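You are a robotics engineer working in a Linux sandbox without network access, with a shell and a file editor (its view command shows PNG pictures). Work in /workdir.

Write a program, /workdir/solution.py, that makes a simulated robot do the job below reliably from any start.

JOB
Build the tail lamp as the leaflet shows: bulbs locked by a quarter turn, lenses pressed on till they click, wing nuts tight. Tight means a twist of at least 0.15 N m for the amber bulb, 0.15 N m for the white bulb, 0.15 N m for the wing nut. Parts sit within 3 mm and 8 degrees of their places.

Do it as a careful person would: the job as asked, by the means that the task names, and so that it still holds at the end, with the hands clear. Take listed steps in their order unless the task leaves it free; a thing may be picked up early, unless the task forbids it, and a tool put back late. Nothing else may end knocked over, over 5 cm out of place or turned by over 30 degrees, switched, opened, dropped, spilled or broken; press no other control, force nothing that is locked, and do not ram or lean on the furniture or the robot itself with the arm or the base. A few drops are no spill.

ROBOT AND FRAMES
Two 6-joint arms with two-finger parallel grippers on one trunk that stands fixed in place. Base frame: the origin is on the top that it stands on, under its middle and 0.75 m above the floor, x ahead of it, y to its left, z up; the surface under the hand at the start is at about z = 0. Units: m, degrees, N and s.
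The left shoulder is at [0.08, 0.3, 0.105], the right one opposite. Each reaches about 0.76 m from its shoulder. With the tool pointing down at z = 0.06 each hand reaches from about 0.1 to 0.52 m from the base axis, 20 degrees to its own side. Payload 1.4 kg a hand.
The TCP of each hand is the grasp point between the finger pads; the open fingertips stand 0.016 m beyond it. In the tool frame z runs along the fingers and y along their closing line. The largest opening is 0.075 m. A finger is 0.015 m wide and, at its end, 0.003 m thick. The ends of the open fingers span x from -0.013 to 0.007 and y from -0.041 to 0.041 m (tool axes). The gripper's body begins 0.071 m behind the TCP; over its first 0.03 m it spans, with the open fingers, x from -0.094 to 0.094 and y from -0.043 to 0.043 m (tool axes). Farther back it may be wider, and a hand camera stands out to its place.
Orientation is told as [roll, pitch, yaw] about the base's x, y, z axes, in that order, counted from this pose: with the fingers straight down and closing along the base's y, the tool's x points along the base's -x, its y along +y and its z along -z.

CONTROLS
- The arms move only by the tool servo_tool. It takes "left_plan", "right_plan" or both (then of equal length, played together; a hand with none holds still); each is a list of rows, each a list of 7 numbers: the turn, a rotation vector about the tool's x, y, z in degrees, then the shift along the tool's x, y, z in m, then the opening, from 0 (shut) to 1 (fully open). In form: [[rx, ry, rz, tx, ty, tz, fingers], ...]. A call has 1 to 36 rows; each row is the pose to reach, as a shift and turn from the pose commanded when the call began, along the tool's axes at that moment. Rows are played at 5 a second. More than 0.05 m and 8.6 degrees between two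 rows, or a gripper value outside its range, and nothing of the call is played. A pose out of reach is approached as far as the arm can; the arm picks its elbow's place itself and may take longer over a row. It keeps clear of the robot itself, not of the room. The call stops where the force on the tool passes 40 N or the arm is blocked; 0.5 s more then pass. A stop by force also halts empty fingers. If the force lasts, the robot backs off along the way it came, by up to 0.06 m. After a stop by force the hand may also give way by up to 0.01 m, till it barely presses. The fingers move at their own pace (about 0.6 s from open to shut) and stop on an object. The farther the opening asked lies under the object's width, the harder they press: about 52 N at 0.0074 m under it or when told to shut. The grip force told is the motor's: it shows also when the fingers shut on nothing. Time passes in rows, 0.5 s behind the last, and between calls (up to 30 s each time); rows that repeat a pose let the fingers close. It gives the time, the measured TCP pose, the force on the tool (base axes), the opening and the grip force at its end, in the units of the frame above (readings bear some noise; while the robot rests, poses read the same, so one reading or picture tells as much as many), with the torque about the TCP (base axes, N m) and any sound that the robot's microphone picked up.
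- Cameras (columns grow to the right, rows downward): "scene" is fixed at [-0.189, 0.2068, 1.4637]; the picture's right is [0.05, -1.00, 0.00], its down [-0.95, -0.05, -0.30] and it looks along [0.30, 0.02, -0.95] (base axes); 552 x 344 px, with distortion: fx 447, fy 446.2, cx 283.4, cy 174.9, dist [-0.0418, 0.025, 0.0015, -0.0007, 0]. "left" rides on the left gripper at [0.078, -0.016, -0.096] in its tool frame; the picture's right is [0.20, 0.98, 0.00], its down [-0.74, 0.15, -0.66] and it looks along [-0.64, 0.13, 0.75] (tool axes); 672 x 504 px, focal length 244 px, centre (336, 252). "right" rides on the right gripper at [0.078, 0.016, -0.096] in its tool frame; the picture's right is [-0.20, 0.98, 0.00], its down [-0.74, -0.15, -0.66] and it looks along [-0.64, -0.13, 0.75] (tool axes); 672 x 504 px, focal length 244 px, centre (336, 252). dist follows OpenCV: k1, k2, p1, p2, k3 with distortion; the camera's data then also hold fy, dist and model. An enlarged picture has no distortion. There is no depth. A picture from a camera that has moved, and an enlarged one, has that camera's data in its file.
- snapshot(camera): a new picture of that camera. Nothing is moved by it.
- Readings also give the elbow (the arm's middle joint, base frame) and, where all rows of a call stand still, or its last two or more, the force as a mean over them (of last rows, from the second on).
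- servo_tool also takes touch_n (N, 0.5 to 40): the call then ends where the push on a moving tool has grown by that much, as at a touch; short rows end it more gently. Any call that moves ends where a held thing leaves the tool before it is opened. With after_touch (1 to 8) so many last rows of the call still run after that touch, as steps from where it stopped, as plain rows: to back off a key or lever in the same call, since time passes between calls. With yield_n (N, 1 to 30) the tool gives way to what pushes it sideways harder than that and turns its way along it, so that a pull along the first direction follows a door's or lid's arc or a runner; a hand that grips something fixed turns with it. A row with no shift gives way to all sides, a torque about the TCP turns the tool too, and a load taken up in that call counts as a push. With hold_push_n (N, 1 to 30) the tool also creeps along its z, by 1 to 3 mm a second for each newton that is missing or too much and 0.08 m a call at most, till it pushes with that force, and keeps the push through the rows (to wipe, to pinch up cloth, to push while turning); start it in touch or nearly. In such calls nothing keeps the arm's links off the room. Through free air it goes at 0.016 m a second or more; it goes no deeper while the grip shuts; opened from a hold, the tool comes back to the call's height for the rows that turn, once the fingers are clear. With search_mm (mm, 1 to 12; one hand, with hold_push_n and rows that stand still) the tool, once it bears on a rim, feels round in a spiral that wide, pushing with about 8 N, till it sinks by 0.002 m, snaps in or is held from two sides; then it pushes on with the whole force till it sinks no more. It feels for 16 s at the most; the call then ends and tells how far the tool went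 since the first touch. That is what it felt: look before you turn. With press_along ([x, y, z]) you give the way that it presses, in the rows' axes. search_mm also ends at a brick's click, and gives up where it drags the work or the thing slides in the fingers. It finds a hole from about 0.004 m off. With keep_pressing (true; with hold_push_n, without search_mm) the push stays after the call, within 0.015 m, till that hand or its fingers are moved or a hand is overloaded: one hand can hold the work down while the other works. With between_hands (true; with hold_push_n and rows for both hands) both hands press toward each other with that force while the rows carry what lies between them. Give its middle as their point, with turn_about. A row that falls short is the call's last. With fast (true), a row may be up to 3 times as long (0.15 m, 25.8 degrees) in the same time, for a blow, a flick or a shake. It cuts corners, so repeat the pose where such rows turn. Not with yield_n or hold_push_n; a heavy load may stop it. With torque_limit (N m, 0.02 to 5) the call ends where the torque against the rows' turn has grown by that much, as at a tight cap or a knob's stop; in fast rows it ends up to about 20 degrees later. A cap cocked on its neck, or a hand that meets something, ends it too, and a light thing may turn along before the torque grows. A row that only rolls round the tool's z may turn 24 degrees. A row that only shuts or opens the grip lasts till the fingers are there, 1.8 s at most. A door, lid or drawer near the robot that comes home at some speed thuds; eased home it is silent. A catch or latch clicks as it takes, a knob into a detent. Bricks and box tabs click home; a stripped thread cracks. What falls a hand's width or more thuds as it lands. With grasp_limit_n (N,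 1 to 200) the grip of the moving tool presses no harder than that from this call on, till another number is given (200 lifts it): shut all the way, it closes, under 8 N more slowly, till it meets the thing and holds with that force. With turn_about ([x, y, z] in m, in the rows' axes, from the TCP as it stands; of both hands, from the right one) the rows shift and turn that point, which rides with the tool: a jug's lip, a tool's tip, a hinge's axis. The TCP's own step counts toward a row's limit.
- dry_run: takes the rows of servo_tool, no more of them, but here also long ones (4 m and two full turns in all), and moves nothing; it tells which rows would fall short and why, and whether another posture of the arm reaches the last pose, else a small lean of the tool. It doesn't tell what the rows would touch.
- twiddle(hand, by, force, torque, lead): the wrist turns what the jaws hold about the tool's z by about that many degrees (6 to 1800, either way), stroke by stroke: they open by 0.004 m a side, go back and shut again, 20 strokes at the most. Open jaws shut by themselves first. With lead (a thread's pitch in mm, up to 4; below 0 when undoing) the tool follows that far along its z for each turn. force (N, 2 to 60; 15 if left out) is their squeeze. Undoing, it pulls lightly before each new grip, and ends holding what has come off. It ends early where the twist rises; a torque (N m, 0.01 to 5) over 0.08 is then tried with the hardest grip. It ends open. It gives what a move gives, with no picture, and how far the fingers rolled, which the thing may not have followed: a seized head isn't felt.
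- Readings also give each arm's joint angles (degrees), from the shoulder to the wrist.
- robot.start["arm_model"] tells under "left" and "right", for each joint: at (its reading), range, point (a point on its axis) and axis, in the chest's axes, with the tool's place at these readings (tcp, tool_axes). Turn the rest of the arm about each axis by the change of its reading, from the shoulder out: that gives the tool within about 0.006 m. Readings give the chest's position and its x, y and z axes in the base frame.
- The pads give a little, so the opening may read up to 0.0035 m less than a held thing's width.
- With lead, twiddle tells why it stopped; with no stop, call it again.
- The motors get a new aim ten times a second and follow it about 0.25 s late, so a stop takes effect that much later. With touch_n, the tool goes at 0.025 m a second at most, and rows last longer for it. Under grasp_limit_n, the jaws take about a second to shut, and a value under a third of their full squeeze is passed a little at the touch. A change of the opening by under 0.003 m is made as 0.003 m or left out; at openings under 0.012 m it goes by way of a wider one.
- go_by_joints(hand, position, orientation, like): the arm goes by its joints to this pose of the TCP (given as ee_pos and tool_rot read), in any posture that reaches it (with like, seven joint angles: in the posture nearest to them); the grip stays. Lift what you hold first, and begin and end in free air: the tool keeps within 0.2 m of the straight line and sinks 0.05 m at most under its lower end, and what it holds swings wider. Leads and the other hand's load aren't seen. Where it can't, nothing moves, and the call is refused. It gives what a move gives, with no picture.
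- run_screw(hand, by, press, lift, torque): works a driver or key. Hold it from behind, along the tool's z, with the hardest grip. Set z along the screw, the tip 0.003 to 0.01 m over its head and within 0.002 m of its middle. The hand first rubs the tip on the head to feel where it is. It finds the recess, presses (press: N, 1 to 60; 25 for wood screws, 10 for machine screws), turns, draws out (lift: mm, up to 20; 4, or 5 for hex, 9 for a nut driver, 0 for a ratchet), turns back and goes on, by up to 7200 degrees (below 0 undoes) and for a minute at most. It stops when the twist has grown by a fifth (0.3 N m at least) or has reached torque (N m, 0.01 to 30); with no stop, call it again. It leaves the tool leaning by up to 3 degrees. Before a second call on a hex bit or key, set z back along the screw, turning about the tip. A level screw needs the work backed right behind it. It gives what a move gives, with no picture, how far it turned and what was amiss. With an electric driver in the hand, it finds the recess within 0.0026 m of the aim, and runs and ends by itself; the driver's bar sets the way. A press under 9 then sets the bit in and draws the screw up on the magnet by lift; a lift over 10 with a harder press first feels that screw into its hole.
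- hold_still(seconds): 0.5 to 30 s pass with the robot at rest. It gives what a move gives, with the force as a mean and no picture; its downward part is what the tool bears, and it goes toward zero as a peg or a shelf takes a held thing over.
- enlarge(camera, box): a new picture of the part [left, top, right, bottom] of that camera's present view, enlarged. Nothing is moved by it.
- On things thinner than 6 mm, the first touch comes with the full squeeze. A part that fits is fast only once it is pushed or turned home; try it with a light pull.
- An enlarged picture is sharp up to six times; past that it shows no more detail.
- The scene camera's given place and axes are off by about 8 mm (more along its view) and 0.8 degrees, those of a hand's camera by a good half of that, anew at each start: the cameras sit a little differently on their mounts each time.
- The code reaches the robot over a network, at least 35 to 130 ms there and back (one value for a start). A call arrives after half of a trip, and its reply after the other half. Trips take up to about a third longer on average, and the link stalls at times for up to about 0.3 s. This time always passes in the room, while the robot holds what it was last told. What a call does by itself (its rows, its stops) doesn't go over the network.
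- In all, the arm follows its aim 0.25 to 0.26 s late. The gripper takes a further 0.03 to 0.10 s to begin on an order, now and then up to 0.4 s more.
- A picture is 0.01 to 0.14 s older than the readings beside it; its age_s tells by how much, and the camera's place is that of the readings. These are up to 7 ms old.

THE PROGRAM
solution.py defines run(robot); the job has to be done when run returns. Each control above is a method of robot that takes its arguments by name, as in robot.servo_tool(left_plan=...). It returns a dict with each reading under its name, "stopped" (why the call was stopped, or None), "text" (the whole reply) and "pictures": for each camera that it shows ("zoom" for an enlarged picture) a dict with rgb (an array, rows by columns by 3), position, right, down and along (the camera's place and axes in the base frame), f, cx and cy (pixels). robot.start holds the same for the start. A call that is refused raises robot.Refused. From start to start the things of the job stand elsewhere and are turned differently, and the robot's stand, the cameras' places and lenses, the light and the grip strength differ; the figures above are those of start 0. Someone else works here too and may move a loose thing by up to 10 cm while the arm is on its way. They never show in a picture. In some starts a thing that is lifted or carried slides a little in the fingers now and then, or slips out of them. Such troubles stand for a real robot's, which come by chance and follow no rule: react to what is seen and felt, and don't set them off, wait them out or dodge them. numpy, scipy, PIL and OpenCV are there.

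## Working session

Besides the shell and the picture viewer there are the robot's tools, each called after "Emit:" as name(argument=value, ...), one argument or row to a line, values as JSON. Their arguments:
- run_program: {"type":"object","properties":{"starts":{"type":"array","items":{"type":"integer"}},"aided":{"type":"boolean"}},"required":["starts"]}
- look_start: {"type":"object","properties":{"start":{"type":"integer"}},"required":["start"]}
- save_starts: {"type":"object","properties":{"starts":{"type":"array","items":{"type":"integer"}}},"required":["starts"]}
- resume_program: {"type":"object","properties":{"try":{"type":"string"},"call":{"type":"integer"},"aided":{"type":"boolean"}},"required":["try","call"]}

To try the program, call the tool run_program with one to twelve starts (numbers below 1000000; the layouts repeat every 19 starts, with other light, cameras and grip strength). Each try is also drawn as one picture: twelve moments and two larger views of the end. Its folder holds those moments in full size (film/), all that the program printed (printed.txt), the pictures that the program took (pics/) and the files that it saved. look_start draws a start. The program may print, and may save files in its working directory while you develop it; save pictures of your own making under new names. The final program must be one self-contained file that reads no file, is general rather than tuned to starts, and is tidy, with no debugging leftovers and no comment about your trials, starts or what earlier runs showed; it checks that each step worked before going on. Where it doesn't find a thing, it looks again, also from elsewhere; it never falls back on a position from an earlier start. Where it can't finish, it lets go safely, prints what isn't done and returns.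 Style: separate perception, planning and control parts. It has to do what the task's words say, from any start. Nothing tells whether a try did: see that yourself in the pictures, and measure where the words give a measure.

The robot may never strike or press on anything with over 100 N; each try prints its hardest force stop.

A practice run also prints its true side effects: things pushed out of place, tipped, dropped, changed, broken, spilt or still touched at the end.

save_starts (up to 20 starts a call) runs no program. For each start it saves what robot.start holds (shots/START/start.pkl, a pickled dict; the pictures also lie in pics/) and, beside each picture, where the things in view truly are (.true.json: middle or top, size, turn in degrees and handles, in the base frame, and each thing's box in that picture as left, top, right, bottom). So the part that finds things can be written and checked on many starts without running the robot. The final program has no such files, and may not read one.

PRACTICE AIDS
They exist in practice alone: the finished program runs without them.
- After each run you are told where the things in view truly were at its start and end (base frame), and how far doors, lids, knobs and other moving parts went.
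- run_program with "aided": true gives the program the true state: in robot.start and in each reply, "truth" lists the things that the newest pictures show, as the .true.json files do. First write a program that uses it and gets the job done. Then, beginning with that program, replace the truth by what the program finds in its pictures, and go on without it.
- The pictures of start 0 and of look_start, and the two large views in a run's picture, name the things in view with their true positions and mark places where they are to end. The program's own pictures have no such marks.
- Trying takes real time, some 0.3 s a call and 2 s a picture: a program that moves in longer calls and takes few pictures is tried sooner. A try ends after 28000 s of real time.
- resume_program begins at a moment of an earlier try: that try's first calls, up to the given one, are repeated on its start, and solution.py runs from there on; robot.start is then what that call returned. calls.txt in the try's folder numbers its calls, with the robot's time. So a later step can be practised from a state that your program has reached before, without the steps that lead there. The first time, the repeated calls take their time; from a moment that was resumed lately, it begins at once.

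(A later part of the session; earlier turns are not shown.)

```bash
cd /workdir && ls && wc -l src/*.py && cat src/m_arm.py
```

```text
an1.py
an2.py
an3.py
an4.py
an5.py
an6.py
build.py
ck.py
ckl.py
dev.py
e1.py
e10.py
e2.py
e3.py
e4.py
e5.py
e6.py
e7.py
e8.py
e9.py
ed1.py
eng.py
exp
lg.sh
lib.py
mk.py
mont.py
of.py
pics
rec.py
runs
sf.py
sf2.py
sf3.py
shots
show.py
sm.py
solution.py
src
src_031
src_036
src_040
src_046
start0
sv.py
t1.py
t10.py
t11.py
t12.py
t13.py
t14.py
t15.py
t16.py
t17.py
t18.py
t19.py
t2.py
t20.py
t21.py
t22.py
t23.py
t24.py
t25.py
t26.py
t27.py
t28.py
t29.py
t3.py
t30.py
t31.py
t32.py
t33.py
t34.py
t35.py
t36.py
t37.py
t4.py
t40.py
t41.py
t42.py
t43.py
t44.py
t45.py
t46.py
t47.py
t48.py
t49.py
t5.py
t50.py
t51.py
t52.py
t53.py
t54.py
t55.py
t56.py
t57.py
t58.py
t59.py
t6.py
t60.py
t61.py
t62.py
t63.py
t64.py
t65.py
t66.py
t67.py
t68.py
t69.py
t7.py
t70.py
t71.py
t72.py
t73.py
t74.py
t75.py
t8.py
t9.py
tmp
   113 src/a_geometry.py
    69 src/b_kinematics.py
   134 src/c_solids.py
   375 src/d_models.py
   270 src/e_outline.py
   120 src/f_calibration.py
   146 src/g_eyes.py
   165 src/h_charts.py
   186 src/i_scout.py
   130 src/k_paths.py
   282 src/l_routes.py
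   209 src/m_arm.py
   168 src/n_hands.py
   168 src/o_fitter.py
   235 src/z_job.py
  2770 total


# ======================================================================================
# Control: one soft arm
# ======================================================================================

class Interrupted(Trouble):
    """The robot ended a move early."""


class Arm:
    """Moves an arm in true joint angles.

    The robot is only told shifts, so the aim of the motors is kept here. A joint rests short of its aim by
    its friction; that slack is learnt and added to every move. A force is made by aiming beyond the contact.
    """

    STIFFNESS = np.array([80.0, 80.0, 80.0, 17.0, 17.0, 17.0])
    FRICTION = np.array([0.6, 1.3, 1.0, 0.8, 0.7, 0.8]) * DEG
    TAP_GAIN = np.array([0.42, 0.6, 0.6, 0.42, 0.42, 0.42])
    EASE = 0.25 * DEG

    def __init__(self, robot, side, calibration):
        self.robot, self.side, self.calibration = robot, side, calibration
        self.friction = {way: self.FRICTION.copy() for way in (-1, 1)}
        self.opening = FULL_OPENING
        self.correction = np.eye(4)
        self.load, self.snapped = None, False
        self.read(robot.start)
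        self.aim, self.aim_known = self.reading.copy(), False

    # ---- state

    def read(self, reply):
        """Takes the readings; the tool's pose is finer than the joint angles and refines them."""
        angles = np.delete(reply[self.side + "_joint angles"], 2)
        q = (angles - JOINT_ZERO) * JOINT_SIGN[self.side] * DEG
        tool = pose(np.subtract(reply[self.side + "_ee_pos"], self.calibration.feet[self.side]),
                    Rotation.from_euler("xyz", reply[self.side + "_tool_rot"], degrees=True).as_matrix() @ TOOL_DOWN)
        scale = np.array([1, 1, 1, 10, 10, 10])
        J, error = jacobian(q) * scale[:, None], difference(tool, chain(q)[0]) * scale
        self.reading = q + np.linalg.solve(J.T @ J + np.eye(6), J.T @ error)
        self.width = reply[self.side + "_width"]
        self.force = np.array(reply[self.side + "_ft_force"])
        self.torque = np.array(reply[self.side + "_torque"])
        self.snapped |= "snap" in reply.get("text", "").partition("heard")[2]

    @property
    def foot(self):
        return self.correction @ self.calibration.foot(self.side)

    @property
    def joints(self):
        return self.calibration.true_joints(self.side, self.reading, self.aim)

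    @property
    def tool(self):
        return self.foot @ chain(self.joints)[0]

    @property
    def slack(self):
        return self.aim - self.motor_angles(self.joints)

    def motor_angles(self, q):
        return q - self.calibration.joint_error(self.side, q)

    def joints_for(self, tools):
        return solve_chain(inv(self.foot) @ tools)

    def jacobian(self, point=None):
        return np.kron(np.eye(2), self.foot[:3, :3]) @ jacobian(self.joints, point)

    # ---- aims

    def take_aim(self):
        """Sets the motors' aim to a known one, where the arm stands."""
        if self.aim_known:
            return
        aim = np.clip(self.reading, JOINT_LOW + DEG, JOINT_HIGH - DEG)
        tool = chain(aim)[0]
        try:
            self.read(self.robot.go_by_joints(
                hand=self.side, position=(tool[:3, 3] + self.calibration.feet[self.side]).tolist(),
                orientation=Rotation.from_matrix(tool[:3, :3] @ TOOL_DOWN).as_euler("xyz", degrees=True).tolist()))
            self.aim, self.aim_known = aim, True
        except self.robot.Refused:
            pass

    def rows_through(self, aims, pace, turn):
        """The aims of the rows that lead through these aims, easing in and out."""
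        corners = np.vstack([self.aim, aims])
        fine = np.vstack([corners[:1]] + [np.linspace(a, b, 9)[1:] for a, b in zip(corners, corners[1:])])
        T = chain(fine)[0]
        turned = norm(rotvec(T[1:, :3, :3] @ T[:-1, :3, :3].transpose(0, 2, 1)))
        moved = np.maximum(norm(np.diff(T[:, :3, 3], axis=0)), 0.2 * np.abs(np.diff(fine, axis=0)).max(1))
        run = np.r_[0, np.cumsum(np.maximum(moved / pace, turned / turn) + 1e-9)]
        count = int(np.ceil(run[-1])) + (run[-1] > 2)
        steps = np.ones(count)
        steps[[0, -1]] = 0.5
        at = np.cumsum(steps) / steps.sum() * run[-1]
        return np.stack([np.interp(at, run, column) for column in fine.T], 1)

    def play(self, rows, **options):
        """Plays one row for each aim."""
        rows = np.clip(rows, JOINT_LOW + 0.3 * DEG, JOINT_HIGH - 0.3 * DEG)
        for first in range(0, len(rows), 20):
            part = rows[first:first + 20]
            steps = inv(chain(self.aim)[0]) @ chain(part)[0]
            plan = np.c_[rotvec(steps) / DEG, steps[:, :3, 3], np.full(len(part), self.opening / FULL_OPENING)]
            try:
                reply = self.robot.servo_tool(**{self.side + "_plan": plan.tolist()}, **options)
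            except self.robot.Refused as refusal:
                raise Trouble(str(refusal)) from refusal
            self.read(reply)
            self.aim = np.array(part[-1])
            if reply["stopped"] or "out of reach" in reply["text"]:
                self.aim, self.aim_known = self.reading.copy(), False
                raise Interrupted(reply["stopped"]) if reply["stopped"] else Trouble("the arm could not follow")

    def steer(self, aims, pace=0.03, turn=7 * DEG, rest=1, **options):
        rows = self.rows_through(np.atleast_2d(aims), pace, turn)
        self.play(np.vstack([rows] + [rows[-1]] * rest), **options)

    def grip(self, opening, force=200):
        self.opening = float(np.clip(opening, 0, FULL_OPENING))
        self.play([self.aim] * 3, grasp_limit_n=force)

    def relax(self):
        """Takes all push off the joints."""
        self.steer(self.motor_angles(self.joints), pace=0.012)

    # ---- moves

    def friction_toward(self, way):
        return np.where(way > 0, self.friction[1], -self.friction[-1])

    def learn_friction(self, way, moved):
        slack = self.slack
        for sign in (-1, 1):
            usable = (way == sign) & (moved * sign > 0.1 * DEG) & (slack * sign > 0.2 * DEG) & (slack * sign < 2.4 * DEG)
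            self.friction[sign][usable] += 0.6 * (slack * sign - self.friction[sign])[usable]

    def follow(self, path, pace=0.03, turn=7 * DEG, rest=1, learn=True, **options):
        """Moves through the joint angles of a path, leading each joint by its friction."""
        start = anchor = last = self.joints
        slack, way, aims = self.slack, np.zeros(6), []
        for q in path:
            going = np.abs(q - anchor) > 0.15 * DEG
            turning = going & (np.sign(q - anchor) != way)
            way, anchor = np.where(going, np.sign(q - anchor), way), np.where(going, q, anchor)
            if turning.any():
                start = np.where(turning, last, start)
                slack = np.where(turning, self.friction_toward(way), slack)
                aims.append(self.motor_angles(last) + np.where(turning, 0.8, 1) * slack)
            aims.append(self.motor_angles(q) + slack)
            last = q
        self.steer(aims, pace, turn, rest, **options)
        if learn:
            self.learn_friction(way, self.joints - start)

    def line_to(self, goal, step=0.006):
        """Joint angles along the straight way of the tool to a pose."""
        start = self.tool
        change = difference(goal, start)
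        count = int(max(norm(change[3:]) / step, norm(change[:3]) / (4 * DEG))) + 1
        path = self.joints_for(np.array([nudged(start, change * k / count) for k in range(1, count + 1)]))
        if np.isnan(path).any() or np.abs(np.diff(np.vstack([self.joints, path]), axis=0)).max() > 25 * DEG:
            raise Trouble("the way is out of reach")
        return path

    def glide(self, goal, pace=0.012, **options):
        self.follow(self.line_to(goal), pace, **options)

    def tap(self, change, extra=0.0):
        """Turns joints by less than they would slip by themselves, with one short pulse; it leaves them at ease."""
        way = np.sign(change)
        ease = np.clip(np.where(way != 0, way, self.aim - self.reading), -self.EASE, self.EASE)
        pulse = (1.35 * self.friction_toward(way) + way * extra + change / self.TAP_GAIN - ease) * (way != 0)
        step = jacobian(self.reading) @ pulse
        pulse /= max(1, norm(step[:3]) / (7 * DEG), norm(step[3:]) / 0.04)
        self.play(self.reading + ease + np.outer((0, 1, 0), pulse))

    def settle(self, goal, point=(0, 0, 0), tolerance=0.4 * MM, height=1.2 * MM, heading=1.0 * DEG, tries=10):
        """Brings a point that rides with the tool to where it lies when the tool is at the goal.

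        The heavy joints make coarser steps, so the wrist makes up for what they leave over.
        """
        scale = np.array([1 / (2 * DEG), 1 / (2 * DEG), 1 / heading, 1 / tolerance, 1 / tolerance, 1 / height])
        extra = np.zeros((6, 2))
        for attempt in range(tries + 1):
            error = difference(goal @ pose(point), self.tool @ pose(point)) * scale
            there = max(norm(error[3:5]), np.abs(error).max()) < 1
            if attempt == tries or (there and np.abs(self.aim - self.reading).max() < 2 * self.EASE):
                return there
            J, change = self.jacobian(point) * scale[:, None], np.zeros(6)
            for joints in () if there else ([3, 4, 5], [1, 3, 4, 5], [1, 2, 3, 4, 5], [0, 1, 2, 3, 4, 5]):
                change[joints] = np.linalg.lstsq(J[:, joints], error, rcond=None)[0]
                if np.abs(error - J @ change).max() < 0.7:
                    break
            if np.abs(change).max() > 25 * DEG:
                raise Trouble("the arm is far from where it should be")
            if np.abs(change).max() > 1.3 * DEG:
                self.follow([self.joints + change], 0.006)
                continue
            change[np.abs(change * norm(J.T)) < 0.3] = 0
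            before, slot = self.joints, (np.arange(6), (change > 0).astype(int))
            self.tap(change, extra[slot])
            short = np.abs(change) - np.sign(change) * (self.joints - before)
            extra[slot] = np.clip(extra[slot] + 0.7 * short / self.TAP_GAIN, -0.8 * DEG, 1.5 * DEG)
```

```bash
cd /workdir && cat src/n_hands.py
```

```text
# ======================================================================================
# Control: going, taking and putting down
# ======================================================================================

class Hands:
    """The basic skills. One arm works at a time while the other is parked."""

    def __init__(self, arms, planner, eyes):
        self.arms, self.planner, self.eyes = arms, planner, eyes
        self.working, self.engaged = set(), None

    def engage(self, arm):
        """Makes sure of an arm's aim, which a stop of the other arm may have changed."""
        arm.aim_known &= arm is self.engaged
        self.engaged = arm
        arm.take_aim()

    def move(self, arm, goal):
        self.engage(arm)
        arm.correction = np.eye(4)
        arm.follow(self.planner.space(arm).path(arm.joints, goal), rest=2)

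    def park(self, arm, other_goal):
        self.move(arm, self.planner.parking(arm, other_goal))
        self.working.discard(arm.side)

    def travel(self, arm, goal):
        other = self.planner.other(arm)
        if other.side in self.working or self.planner.elbow_room(arm, goal, other.joints) < 2 * Space.TRAVEL_GAP:
            self.park(other, goal)
        self.working.add(arm.side)
        self.move(arm, goal)

    def reaches(self, arm, goal):
        """Travels to a goal if there is a free way; tells whether there was."""
        try:
            self.travel(arm, goal)
        except Blocked:
            return False
        return True

    def travel_to(self, arm, tool):
        arm.correction = np.eye(4)
        goal = arm.joints_for(tool)
        if not joint_room(arm.motor_angles(goal)) > 0:
            raise Trouble("the place is out of reach")
        self.travel(arm, goal)

    def look_at(self, arm, point, **options):
        """Brings the camera over a point; tells whether it could."""
        arm.correction = np.eye(4)
        return any(self.reaches(arm, joints) for joints in self.planner.outlooks(arm, point, **options)[:15:5])

    def sweep(self, arm, lean):
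        """Swings the drawn-in hand round high over the table, looking to either side; yields at each halt."""
        self.engage(arm)
        outward = 1 if arm.side == "left" else -1
        for roll, swings in ((90, (-55, -25, 5, 35, 65, 95)), (-90, (70, 40, 10, -20, -50)), (0, (50,))):
            for swing in swings:
                arm.follow([perch(outward * swing * DEG, 0.17, 0.195, lean, outward * roll * DEG)], 0.045, 8 * DEG)
                yield
        self.working.add(arm.side)

    def rise(self, arm, height, pace=0.012):
        arm.glide(shifted(arm.tool, EZ * height), pace)

    def close_on(self, arm, part, grasp, squeeze):
        arm.grip(0, squeeze)
        if not grasp.width - 4.5 * MM < arm.width < grasp.width + 2.5 * MM:
            width = arm.width
            arm.grip(grasp.opening)
            raise Trouble(f"the fingers closed to {width / MM:.0f} mm on the {part.kind.name}")

    def come_down(self, arm, part, tool, opening):
        """Brings the fingers to a pose beside a part, measuring the part once more on the way.

        Fingertips that drag cannot be centred, so they go the last of the way to the table afterwards.
        """
        beside, arm.opening = inv(part.pose) @ tool, opening
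        self.travel_to(arm, shifted(tool, EZ * Planner.HOVER))
        arm.glide(shifted(tool, EZ * 0.018), rest=2)
        if not self.eyes.measure(arm, self.eyes.close_up(arm, part), part, 1.5 * MM, 1.5 * DEG):
            raise Trouble(f"the {part.kind.name} is not where it was")
        goal, balls = part.pose @ beside, gripper_balls(opening)
        spare = max(0, 3.5 * MM - (apply(goal, balls[:, :3])[:, 2] - balls[:, 3]).min())
        goal = shifted(goal, EZ * spare)
        arm.glide(goal, 0.006)
        arm.settle(goal, tolerance=1.0 * MM, height=1.0 * MM, heading=1.5 * DEG, tries=4)
        if norm((arm.tool - goal)[:3, 3]) > 3.5 * MM:
            raise Trouble(f"the fingers did not get down beside the {part.kind.name}")
        if spare > 1.5 * MM:
            self.sink(arm, spare + (arm.tool - goal)[2, 3] + 2.5 * MM, EZ * FINGERTIP)

    def take(self, hop):
        """Grips a part and lifts it."""
        arm, part, grasp = hop.arm, hop.part, hop.grasp
        twin = inv(part.pose) @ hop.source
        self.come_down(arm, part, hop.start, grasp.opening)
        self.close_on(arm, part, grasp, part.kind.squeeze)
        held, meant = inv(arm.tool) @ part.pose @ twin, inv(grasp.tool)
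        held[:3, :3] = rot(EY * rotvec(held[:3, :3] @ meant[:3, :3].T)[1]) @ meant[:3, :3]
        held[1, 3] = meant[1, 3]
        arm.load = Load(part, grasp, hop.source, held, held, arm.width)
        self.rise(arm, Planner.HOVER)

    def shove(self, shove):
        arm, part = shove.arm, shove.part
        self.come_down(arm, part, shove.start, 0.0)
        arm.glide(shifted(arm.tool, shove.way), 0.006, learn=False)
        part.pose = shifted(part.pose, 0.8 * shove.way)
        arm.glide(shifted(arm.tool, 0.15 * -shove.way), 0.006)
        self.rise(arm, Planner.HOVER)

    def let_go(self, arm, opening):
        load = arm.load
        load.part.pose = arm.tool @ load.pose
        arm.grip(opening)
        arm.load = None

    def sink(self, arm, depth, point):
        """Lowers the tool by the shoulder alone, which does not sway it. Gives how far it went."""
        before = apply(arm.tool, point)[2]
        arm.follow([arm.joints + np.eye(6)[1] * depth / -arm.jacobian(point)[5, 1]], 0.003, rest=2, learn=False)
        return before - apply(arm.tool, point)[2]

    def push(self, arm, force, point, seconds=1.0):
        """Builds up a downward push at a point that rides with the tool."""
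        load = arm.jacobian(point)[5] * -force / Arm.STIFFNESS
        aim = arm.motor_angles(arm.joints) + load
        aim[1] += arm.friction[1][1]
        arm.steer(aim, 0.012, rest=int(seconds * 5))

    def put_down(self, arm, target):
        """Sets the load on the table; one that is to right itself is drawn toward the upright."""
        load = arm.load
        self.travel_to(arm, shifted(target @ inv(load.pose), EZ * Planner.HOVER))
        self.eyes.measure_load(arm)
        arm.glide(shifted(target @ inv(load.pose), EZ * 0.003), 0.008)
        self.sink(arm, 0.005, load.pose[:3, 3])
        if Kind.teeters(target):
            arm.glide(shifted(arm.tool, target[:3, 2] * (-0.01, -0.01, -0.001)), 0.006, learn=False)
        arm.relax()
        self.let_go(arm, load.grasp.opening)
        load.part.pose = load.part.kind.settled(pose((*load.part.pose[:2, 3], target[2, 3]), target[:3, :3]))
        self.rise(arm, Planner.HOVER)

    def back_off(self, arm):
        """After a step has failed: takes the push off, lifts the hand clear and gives the part that it has lost."""
        self.engage(arm)
        load, lost = arm.load, None
        if load:
            arm.grip(0, load.part.kind.squeeze)
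            if abs(arm.width - load.width) > 3 * MM:
                self.let_go(arm, load.grasp.opening)
                lost = load.part
        arm.relax()
        if not arm.load and arm.opening < arm.width - 2 * MM:
            arm.grip(arm.width + 8 * MM)
        for bias in (1, 1, 0.002, 0.002, 0.002):
            space, outward = self.planner.space(arm), unit((arm.tool - arm.foot)[:3, 3] * (1, 1, 0))
            tools = np.array([shifted(arm.tool, 0.015 * unit(EZ + aside * outward)) for aside in (0, 1, -1)])
            q = np.nan_to_num(arm.joints_for(tools))
            merits = np.where((space.room(q) > 0) & (space.leeway(q) > 0), space.gaps(q) + (bias, 0, 0), -1)
            if space.gaps(arm.joints[None])[0] < Space.TRAVEL_GAP and merits.max() > -1:
                arm.glide(tools[merits.argmax()])
        return lost
```

```bash
cd /workdir && cat src/l_routes.py src/k_paths.py
```

```text
# ======================================================================================
# Planning: grasps, and stops on the way where one grasp will not do
# ======================================================================================

@dataclass
class Hop:
    """One carry: an arm takes a part with a grasp and brings it to a pose, which may be its seat."""
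    part: Thing
    arm: object
    grasp: Grasp
    source: np.ndarray
    target: np.ndarray
    final: bool
    cost: float

    @property
    def start(self):
        return self.source @ self.grasp.tool


@dataclass
class Shove:
    """The shut fingers push a part along the table, from where no hand can take it."""
    part: Thing
    arm: object
    start: np.ndarray
    way: np.ndarray
    cost: float


class Planner:
    HOVER, LIFT = 0.035, 0.017
    STEP, TILT = 7.5 * DEG, 9 * DEG
    HOP_COST = 6.0

    def __init__(self, bench, calibration, arms):
        self.bench, self.calibration, self.arms = bench, calibration, arms

    def supposing(self, without, *added):
        return Planner(self.bench.changed(without, *added), self.calibration, self.arms)

    def other(self, arm):
        return self.arms[SIDES[1 - SIDES.index(arm.side)]]

    def blocks(self, *without):
        return self.bench.blocks(*without) + self.calibration.fixed_blocks()

    def space(self, arm, *without, alone=False):
        """The room of an arm as it is now; alone leaves out the other arm."""
        load = arm.load
        balls = load and np.c_[apply(load.pose, load.part.kind.balls[:, :3]), load.part.kind.balls[:, 3]]
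        blocks = self.blocks(load and load.part, *without) + ([] if alone else arm_blocks(self.other(arm)))
        return Space(arm, blocks, max(arm.width, arm.opening), balls)

    @staticmethod
    def posture_costs(space, tools, rise=HOVER, least=0.5 * MM):
        """What speaks against standing at each tool pose and coming down to it; infinite where it cannot be."""
        raised = tools + pose(EZ * rise) - np.eye(4)
        low, high = space.arm.joints_for(tools), space.arm.joints_for(raised)
        room = np.minimum(space.room(low), space.room(high))
        costs = np.full(len(tools), np.inf)
        able = np.flatnonzero((room > 2.5 * DEG) & (tools[:, 2, 2] < -0.5))
        gap = np.full(len(tools), -1.0)
        if len(able):
            gap[able] = space.gaps(low[able], 0.006)
            able = able[gap[able] > least]
        if len(able):
            able = able[space.gaps((low[able] + high[able]) / 2, 0.006) > least]
            costs[able] = (2.5 * (1 + tools[able, 2, 2]) + np.exp(-room[able] / (6 * DEG))
                           + np.exp(-gap[able] / 0.002) + 0.1 * low[able, 5] ** 2)
        return costs

    def grasp_table(self, part, placings, seat=None):
        """For each placing of a part, each arm and each grasp: the cost, and the twin pose that has it."""
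        kind, blocks, arms = part.kind, self.blocks(part), list(self.arms.values())
        twins = [kind.twins(T) for T in placings]
        everyone = np.vstack(twins)
        costs = np.full((len(everyone), len(arms), len(kind.grasps)), np.inf)
        for (side, arm), (index, grasp) in itertools.product(enumerate(arms), enumerate(kind.grasps)):
            if seat is None or grasp.fitting:
                opening, rise = (seat.release, seat.approach - seat.rest) if seat else (grasp.opening, self.HOVER)
                space = Space(arm, blocks, opening)
                costs[:, side, index] = self.posture_costs(space, everyone @ grasp.tool, rise) + grasp.cost / 2
        split = np.split(costs, np.cumsum([len(some) for some in twins])[:-1])
        return np.array([some.min(0) for some in split]), np.array([t[some.argmin(0)] for t, some in zip(twins, split)])

    def can_take(self, part):
        return np.isfinite(self.grasp_table(part, [part.pose])[0]).any()

    def free_spots(self, part, count):
        """Places on the table, between the arms and well clear of all else."""
        base = self.calibration.base
        spots = apply(base, [(x, y, 0.01) for x in np.arange(0.12, 0.46, 0.02) for y in np.arange(-0.5, 0.51, 0.02)])
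        clear = np.min([piece.distance(spots) for piece in self.blocks(part)], 0) - min(part.kind.reach, 0.05)
        ranges = np.array([norm(spots - self.calibration.foot(side)[:3, 3]) for side in SIDES])
        merit = (np.minimum(clear, 0.05) - 0.15 * np.abs(ranges - 0.33).max(0) - 0.05 * norm(spots)
                 - 10 * (clear < 0.018))
        chosen = []
        while len(chosen) < count and merit.max() > -5:
            chosen.append(spots[merit.argmax()])
            merit[norm(spots - chosen[-1]) < 0.065] = -10
        return chosen

    def stops(self, part):
        """Ever longer lists of poses in which the part can be put down on the way."""
        kind, blocks = part.kind, self.blocks(part) + [block(0.065, 0.165, 0, 0.1)]
        for count in (5, 14, 40):
            found = [flat(*spot[:2]) @ T for spot in self.free_spots(part, count) for rest in kind.stops
                     for T in kind.headings(rest, 30 * DEG)]
            found = [T for T in found if Thing(kind, T).gap_to(blocks) > 0.012]
            if found:
                yield found

    def route(self, part, seat=None, failed=()):
        """The first hop of the cheapest way of a part to a seat, or else to any free place; None if there is none.

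        An arm and a grasp cost more at the places where they have failed.
        """
        kind, arms = part.kind, list(self.arms.values())

        def cheapest(costs, targets, final):
            placing, side, index = np.unravel_index(costs.argmin(), costs.shape)
            return Hop(part, arms[side], kind.grasps[index], sources[side, index], targets[placing, side, index],
                       final, costs.min())

        def table(placings, at_seat=None):
            costs, poses = self.grasp_table(part, placings, at_seat)
            for hop in (move for move in failed if isinstance(move, Hop) and move.part.kind is kind):
                near = norm(np.array(placings)[:, None, :3, 3] - [hop.source[:3, 3], hop.target[:3, 3]]).min(1) < 0.04
                costs[near, arms.index(hop.arm)] += [2.5 if grasp is hop.grasp else 1.0 for grasp in kind.grasps]
            return costs, poses

        (take,), (sources,) = table([part.pose])
        if not np.isfinite(take).any():
            return None
        if seat:
            fit, goals = table(seat.goals(), seat)
            if np.isfinite(take + fit).any():
                return cheapest(take + fit, goals, True)
        for stops in self.stops(part):
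            put, poses = table(stops)
            get = table([kind.settled(T) for T in stops])[0] if len(kind.stops) > 1 else put
            onward = (get + fit.min(0)).min((1, 2)) if seat else np.zeros(len(stops))
            onward = np.minimum(onward, self.HOP_COST + (get + (put + onward[:, None, None]).min(0)).min((1, 2)))
            total = take + put + onward[:, None, None] + self.HOP_COST
            if np.isfinite(total).any():
                return cheapest(total, poses, False)
        return None

    def shove(self, part, done=()):
        """The best push that brings a part into the open and undoes no earlier one; None if there is none."""
        kind, blocks, options = part.kind, self.blocks(part), []
        tilts = [np.eye(3)] + [rot(rot(EZ * k * 60 * DEG) @ EX * tilt * DEG) for k in range(6) for tilt in (15, 30)]
        axes = [tilt @ tool_axes(yaw) for tilt in tilts for yaw in np.arange(12) * 30 * DEG]
        spots = apply(part.pose, kind.balls[:, :3]) - part.middle
        earlier = [unit(move.way) for move in done if isinstance(move, Shove) and move.part.kind is kind]
        for heading in np.arange(24) * 15 * DEG:
            along = rot(EZ * heading) @ EX
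            if min(part.gap_to(blocks, along * run) for run in (0.01, 0.03, 0.05, 0.07)) < min(part.gap_to(blocks) - MM, 0.004):
                continue
            tip = part.middle * (1, 1, 0) - along * ((kind.balls[:, 3] - spots @ along).max() + 0.012) + EZ * 0.004
            starts = np.array([pose(tip - R[:, 2] * FINGERTIP, R) for R in axes])
            moved = Thing(kind, shifted(part.pose, along * 0.05))
            outcome = 4 * (not self.supposing(part, moved).can_take(moved)) - 50 * min(moved.gap_to(blocks), 0.04)
            outcome += 3 * sum(max(0, -along @ way) for way in earlier)
            for arm in self.arms.values():
                costs = self.posture_costs(Space(arm, self.blocks(), 0.0), starts) + outcome
                for run in (0.03, 0.06):
                    costs += self.posture_costs(Space(arm, blocks, 0.0), starts + pose(along * run) - np.eye(4)) / 2
                options.append(Shove(part, arm, starts[costs.argmin()], along * 0.06, costs.min()))
        return min((shove for shove in options if shove.cost < np.inf), key=lambda shove: shove.cost, default=None)

    @staticmethod
    def over_housing(part):
        return part.gap_to([block(0.032, 0.14, FLOOR, 0.2)]) < 0

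    def hindrances(self, seat, parts):
        """Loose things that lie over the housing, or that no hand could take once the seat is filled."""
        later = self.supposing(None, Thing(seat.kind, flat(0, seat.y, 0, seat.home), True))
        return [other for other in self.bench.loose()
                if other not in parts and (self.over_housing(other) or not later.can_take(other))]

    def moves(self, seat, done, failed):
        """What might be done next for a seat, the best first; None for what cannot be done."""
        parts, moved = self.bench.loose(seat.kind), [move.part for move in done]
        parts = [part for part in parts if self.over_housing(part)] or parts
        for other in self.hindrances(seat, parts):
            if other not in moved:
                yield self.route(other, None, failed)
        yield min(filter(None, (self.route(part, seat, failed) for part in parts)), key=lambda hop: hop.cost, default=None)
        for part, other in itertools.product(parts, self.bench.loose()):
            near = min(norm(other.middle - part.middle), norm(other.middle - EY * seat.y)) < other.kind.reach + 0.11
            if near and other is not part and other not in moved and self.supposing(other).route(part, seat):
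                yield self.route(other, None, failed)
        for part in parts:
            yield self.shove(part, done)

    def next_move(self, seat, done, failed):
        return next(filter(None, self.moves(seat, done, failed)), None)

    def stop_for(self, arm):
        """Where an arm can put down what it holds."""
        load = arm.load
        for stops in itertools.chain(self.stops(load.part), [[load.origin]]):
            twins = np.vstack([load.part.kind.twins(T) for T in stops])
            costs = self.posture_costs(Space(arm, self.blocks(load.part), load.grasp.opening), twins @ load.grasp.tool)
            if np.isfinite(costs).any():
                return twins[costs.argmin()]
        raise Trouble(f"there is no room to put down the {load.part.kind.name}")

    def stance(self, tools, opening, *without):
        """The arm and the one of these tool poses that suit each other best."""
        arms = list(self.arms.values())
        costs = np.array([self.posture_costs(Space(arm, self.blocks(*without), opening), np.array(tools), self.LIFT)
                          for arm in arms])
        if not np.isfinite(costs).any():
            raise Trouble("no hand can get there")
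        side, index = np.unravel_index(costs.argmin(), costs.shape)
        return arms[side], tools[index]

    def stroke(self, part, wanted):
        """The arm that turns a standing part farthest clockwise, and the tool's poses along that turn.

        The tool tilts away from the housing's middle, and may lean over from one turning grasp to the next.
        """
        grasps, blocks, count, options = part.kind.turning_grasps, self.blocks(part), round(2 * np.pi / self.STEP), []
        tilt = np.r_[-self.TILT * part.pose[1, 3] / STUDS[0], np.zeros(5)]
        tools = np.array([[nudged(part.pose @ flat(0, 0, -k * self.STEP) @ grasp.tool @ pose(EZ * 0.012), tilt)
                           @ pose(EZ * -0.012) for k in range(count)] for grasp in grasps])
        leaning = np.abs(np.arange(len(grasps))[:, None] - np.arange(len(grasps)))
        leaning = np.where(leaning > 1, np.inf, leaning)
        for arm in self.arms.values():
            shut, opened = (np.array([self.posture_costs(Space(arm, blocks, width), row, rise) for row in tools])
                            for width, rise in ((grasps[0].width, 0.0), (grasps[0].opening, self.LIFT)))
            for first in range(0, count, count // (part.kind.folds or count)):
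                spent, ways = opened[:, first], [[tool] for tool in tools[:, first]]
                for steps in range(1, round(wanted / self.STEP) + 1):
                    at, before = (first + steps) % count, (spent + leaning).argmin(1)
                    spent = (spent + leaning).min(1) + shut[:, at] / 4
                    if not np.isfinite(spent).any():
                        break
                    ways = [ways[index] + [tool] for index, tool in zip(before, tools[:, at])]
                    total = spent + opened[:, at]
                    options.append((total.min() - 3 * steps, arm, ways[total.argmin()]))
        cost, arm, way = min(options, key=lambda option: option[0], default=(np.inf, None, None))
        if not np.isfinite(cost):
            raise Trouble(f"no hand can turn the {part.kind.name}")
        return arm, np.array(way)

    def outlooks(self, arm, point, distances=(0.08, 0.11, 0.15, 0.2), leans=(0, -0.25, 0.3, 0.6), like=None):
        """Joint angles from which the arm's camera sees a point beyond its fingertips, best first."""
        axes = [(tool_axes(yaw, lean), lean) for yaw in np.arange(24) * 15 * DEG for lean in leans]
        tools = np.array([pose(point - distance * R[:, 2], R) for distance in distances for R, _ in axes])
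        costs = np.array([1.5 * max(lean, 0) + 4 * distance for distance in distances for _, lean in axes])
        space, q = self.space(arm, alone=True), arm.joints_for(tools)
        able = np.flatnonzero(space.room(q) > 4 * DEG)
        if len(able):
            able = able[space.gaps(q[able]) > Space.TRAVEL_GAP]
        roll = q[able, 5] - (0 if like is None else like[5])
        return q[able[np.argsort(costs[able] + 0.3 * np.abs(roll))]]

    def varied_outlooks(self, arm, point, count):
        """A few outlooks on a point that differ as much as can be."""
        q, chosen = self.outlooks(arm, point, (0.11, 0.14, 0.2), (0, 0.35, 0.7)), [0]
        while len(chosen) < min(count, len(q)):
            chosen.append(norm((q[:, None] - q[chosen]) * (1, 1, 1, 1, 1, 0.5)).min(1).argmax())
        return sorted(q[chosen], key=lambda joints: joints[5]) if len(q) else []

    def elbow_room(self, arm, joints, other_joints):
        """How far an arm stays from the other one when they have these joint angles."""
        centres, radii, _ = self.space(arm).body(joints[None])
        return min((piece.distance(centres) - radii).min() for piece in arm_blocks(self.other(arm), other_joints))

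    def parking(self, arm, other_goal):
        """Joint angles with the hand drawn in and turned away, that leave the other arm room at its goal."""
        outward = 1 if arm.side == "left" else -1
        q = np.array([perch(outward * swing * DEG, radius, 0.16) for swing in (60, 80, 40, 100, 120, 20)
                      for radius in (0.17, 0.14, 0.24, 0.3)])
        left_over = [self.elbow_room(self.other(arm), other_goal, joints) for joints in q]
        return q[np.minimum(self.space(arm, alone=True).gaps(q, 0.04), left_over).argmax()]


# ======================================================================================
# Planning: keeping clear
# ======================================================================================

def perch(swing, radius, height, lean=0.0, roll=0.0):
    """Joint angles for the wrist standing over a place in the arm's own plane."""
    q = solve_chain(pose((radius, 0, height), tool_axes(0, lean)))
    q[0], q[5] = swing, roll
    return q


class Blocked(Trouble):
    """There is no free way, and nothing has moved."""


class Space:
    """The room that one arm has, with its present opening and load, among a list of blocks."""

    TRAVEL_GAP, OWN_GAP = 0.014, 0.01

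    def __init__(self, arm, blocks, width, load=None):
        self.arm, self.foot, self.blocks = arm, arm.foot, blocks
        self.balls = gripper_balls(width) if load is None else np.vstack([gripper_balls(width), load])
        self.guarded = guarded_balls(arm.side, width)
        trunk, across = pose(-arm.calibration.feet[arm.side]), pose(arm.calibration.feet[arm.side] * (0, -2, 0))
        self.fences = [FOOT_FENCE, TRUNK_FENCE.placed(trunk), FOOT_FENCE.placed(across), SHOULDER_FENCE.placed(across)]
        self.offset = arm.calibration.of(arm.side, Calibration.OFFSET)
        self.centres = np.array([piece.pose[:3, 3] for piece in blocks])
        self.extents = np.array([np.abs(piece.pose[:3, :3]) @ piece.half for piece in blocks])

    def room(self, q):
        """How far the joints are from their ends and the elbow from being straight."""
        return np.minimum(joint_room(q - self.offset), np.nan_to_num(q[..., 2] - 22 * DEG, nan=-1))

    @staticmethod
    def ride(balls, q):
        """The centres of balls that ride with the tool, their distances from the upper arm's axis, and the joints."""
        T, points, axes = chain(q)
        centres = balls[:, :3] @ T[:, :3, :3].transpose(0, 2, 1) + T[:, None, :3, 3]
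        upper, spokes = (points[:, 2] - points[:, 1])[:, None], centres - points[:, 1:2]
        along = np.clip((spokes * upper).sum(-1) / UPPER_ARM[2] ** 2, 0, 1)
        return centres, norm(spokes - along[..., None] * upper), points, axes

    def leeway(self, q):
        """How far the hand is from where the robot would stop it short of its own body."""
        centres, from_upper, points, _ = self.ride(self.guarded, q - self.offset)
        distances = [*(fence.distance(centres) for fence in self.fences), from_upper - 0.019,
                     norm(centres - points[:, 1:2] * (0.55, 0.55, 1)) - 0.032]
        return (np.min(distances, 0) - self.guarded[:, 3]).min(1)

    def body(self, q):
        """The centres and radii of balls that fill the hand and forearm, and how far the hand is from the upper arm."""
        hand, from_upper, points, axes = self.ride(self.balls, q)
        shares = np.array([0, 0.25, 0.5, 0.75, 1.0])[:, None]
        links = np.concatenate([points[:, 2:3] + shares * (points[:, 3:4] - points[:, 2:3]), points[:, 4:5],
                                points[:, 4:5] + 0.045 * axes[:, 4:5]], 1)
        return (apply(self.foot, np.concatenate([hand, links], 1)), np.r_[self.balls[:, 3], [0.045] * 4, [0.06] * 3],
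                (from_upper - self.balls[:, 3]).min(1) - 0.042)

    def gaps(self, q, enough=0.04):
        """The least distance to anything for each row of joint angles, up to what is enough."""
        centres, radii, from_upper = self.body(q)
        gap = np.min([(centres[..., 2] - radii).min(1), from_upper, self.leeway(q) - self.OWN_GAP,
                      np.full(len(q), enough)], 0)
        low, high = (centres - radii[:, None]).min(1), (centres + radii[:, None]).max(1)
        for piece, centre, extent in zip(self.blocks, self.centres, self.extents):
            near = np.flatnonzero(np.maximum(low - centre - extent, centre - extent - high).max(1) < gap)
            if len(near):
                gap[near] = np.minimum(gap[near], (piece.distance(centres[near]) - radii).min(1))
        return gap

    def passable(self, a, b, ends, margin):
        """Whether the straight joint move is free; near an end of the journey less room is asked."""
        count = int(np.abs((b - a) * (0.55, 0.5, 0.4, 0.3, 0.22, 0.15)).sum() / 0.012) + 2
        q = np.linspace(a, b, count)
        asked = np.full(count, margin)
        for end, gap in ends:
            asked = np.minimum(asked, gap - 1.5 * MM + 2 * margin * np.abs(q - end).max(1))
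        return (self.gaps(q, margin + MM) >= asked).all()

    def perches(self, start, goal, random, scattered):
        """Joint angles over both ends of a journey, drawn in from there, and so many scattered along it."""
        nodes = [solve_chain(shifted(chain(q)[0], rot(EZ * q[0]) @ (aside, 0, 1) * rise))
                 for q in (start, goal) for rise in (0.02, 0.05, 0.08) for aside in (0, 0.7, -0.7)]
        nodes += [perch(q[0], *drawn_in, roll) for q in (start, goal) for roll in (q[5], 0)
                  for drawn_in in ((0.17, 0.195, 15 * DEG), (0.15, 0.22, 30 * DEG), (0.12, 0.25, 42 * DEG))]
        for _ in range(scattered):
            between = start + (goal - start) * np.clip(random.uniform(-0.3, 1.3), 0, 1)
            lean = max(0, random.uniform(-0.6, 0.9))
            nodes.append(perch(between[0] + random.normal(0, 0.15), random.uniform(0.15, 0.4) + 0.1 * lean,
                               random.uniform(0.13, 0.18) + 0.14 * lean, lean, between[5] * random.choice([1, 1, 0])))
        nodes = np.array(nodes)
        return nodes[self.room(nodes) > 2 * DEG]

    def shortest(self, nodes, ends, margin):
        """The nodes to pass from the first to the second, by a lazy search; None if there is no way."""
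        cost = norm((nodes[:, None] - nodes) * (1, 1, 1, 0.6, 0.5, 0.4)) + 0.1
        queue, came_from, checks = [(0.0, 0.0, 0, 0)], {}, 0
        while queue and checks < 500:
            _, spent, node, before = heapq.heappop(queue)
            if node in came_from:
                continue
            checks += 1
            if node and not self.passable(nodes[before], nodes[node], ends, margin):
                continue
            came_from[node] = before
            if node == 1:
                way = [1]
                while came_from[way[-1]]:
                    way.append(came_from[way[-1]])
                return list(nodes[way[::-1]])
            for other in range(1, len(nodes)):
                if other not in came_from:
                    total = spent + cost[node, other]
                    heapq.heappush(queue, (total + 1.5 * cost[other, 1], total, other, node))
        return None

    def path(self, start, goal):
        """Joint angles to pass on a free way; a narrow one is taken only where no wide one is found."""
        ends, random = list(zip((start, goal), self.gaps(np.array([start, goal])))), np.random.default_rng(1)
        for margin, scattered in itertools.product(self.TRAVEL_GAP * np.array([1, 0.6, 0.3]), (0, 90)):
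            if self.passable(start, goal, ends, margin):
                return [goal]
            nodes = self.perches(start, goal, random, scattered)
            way = self.shortest(np.vstack([start, goal, nodes[self.gaps(nodes) > margin]]), ends, margin)
            if way:
                return way
        raise Blocked("no free way was found")
```

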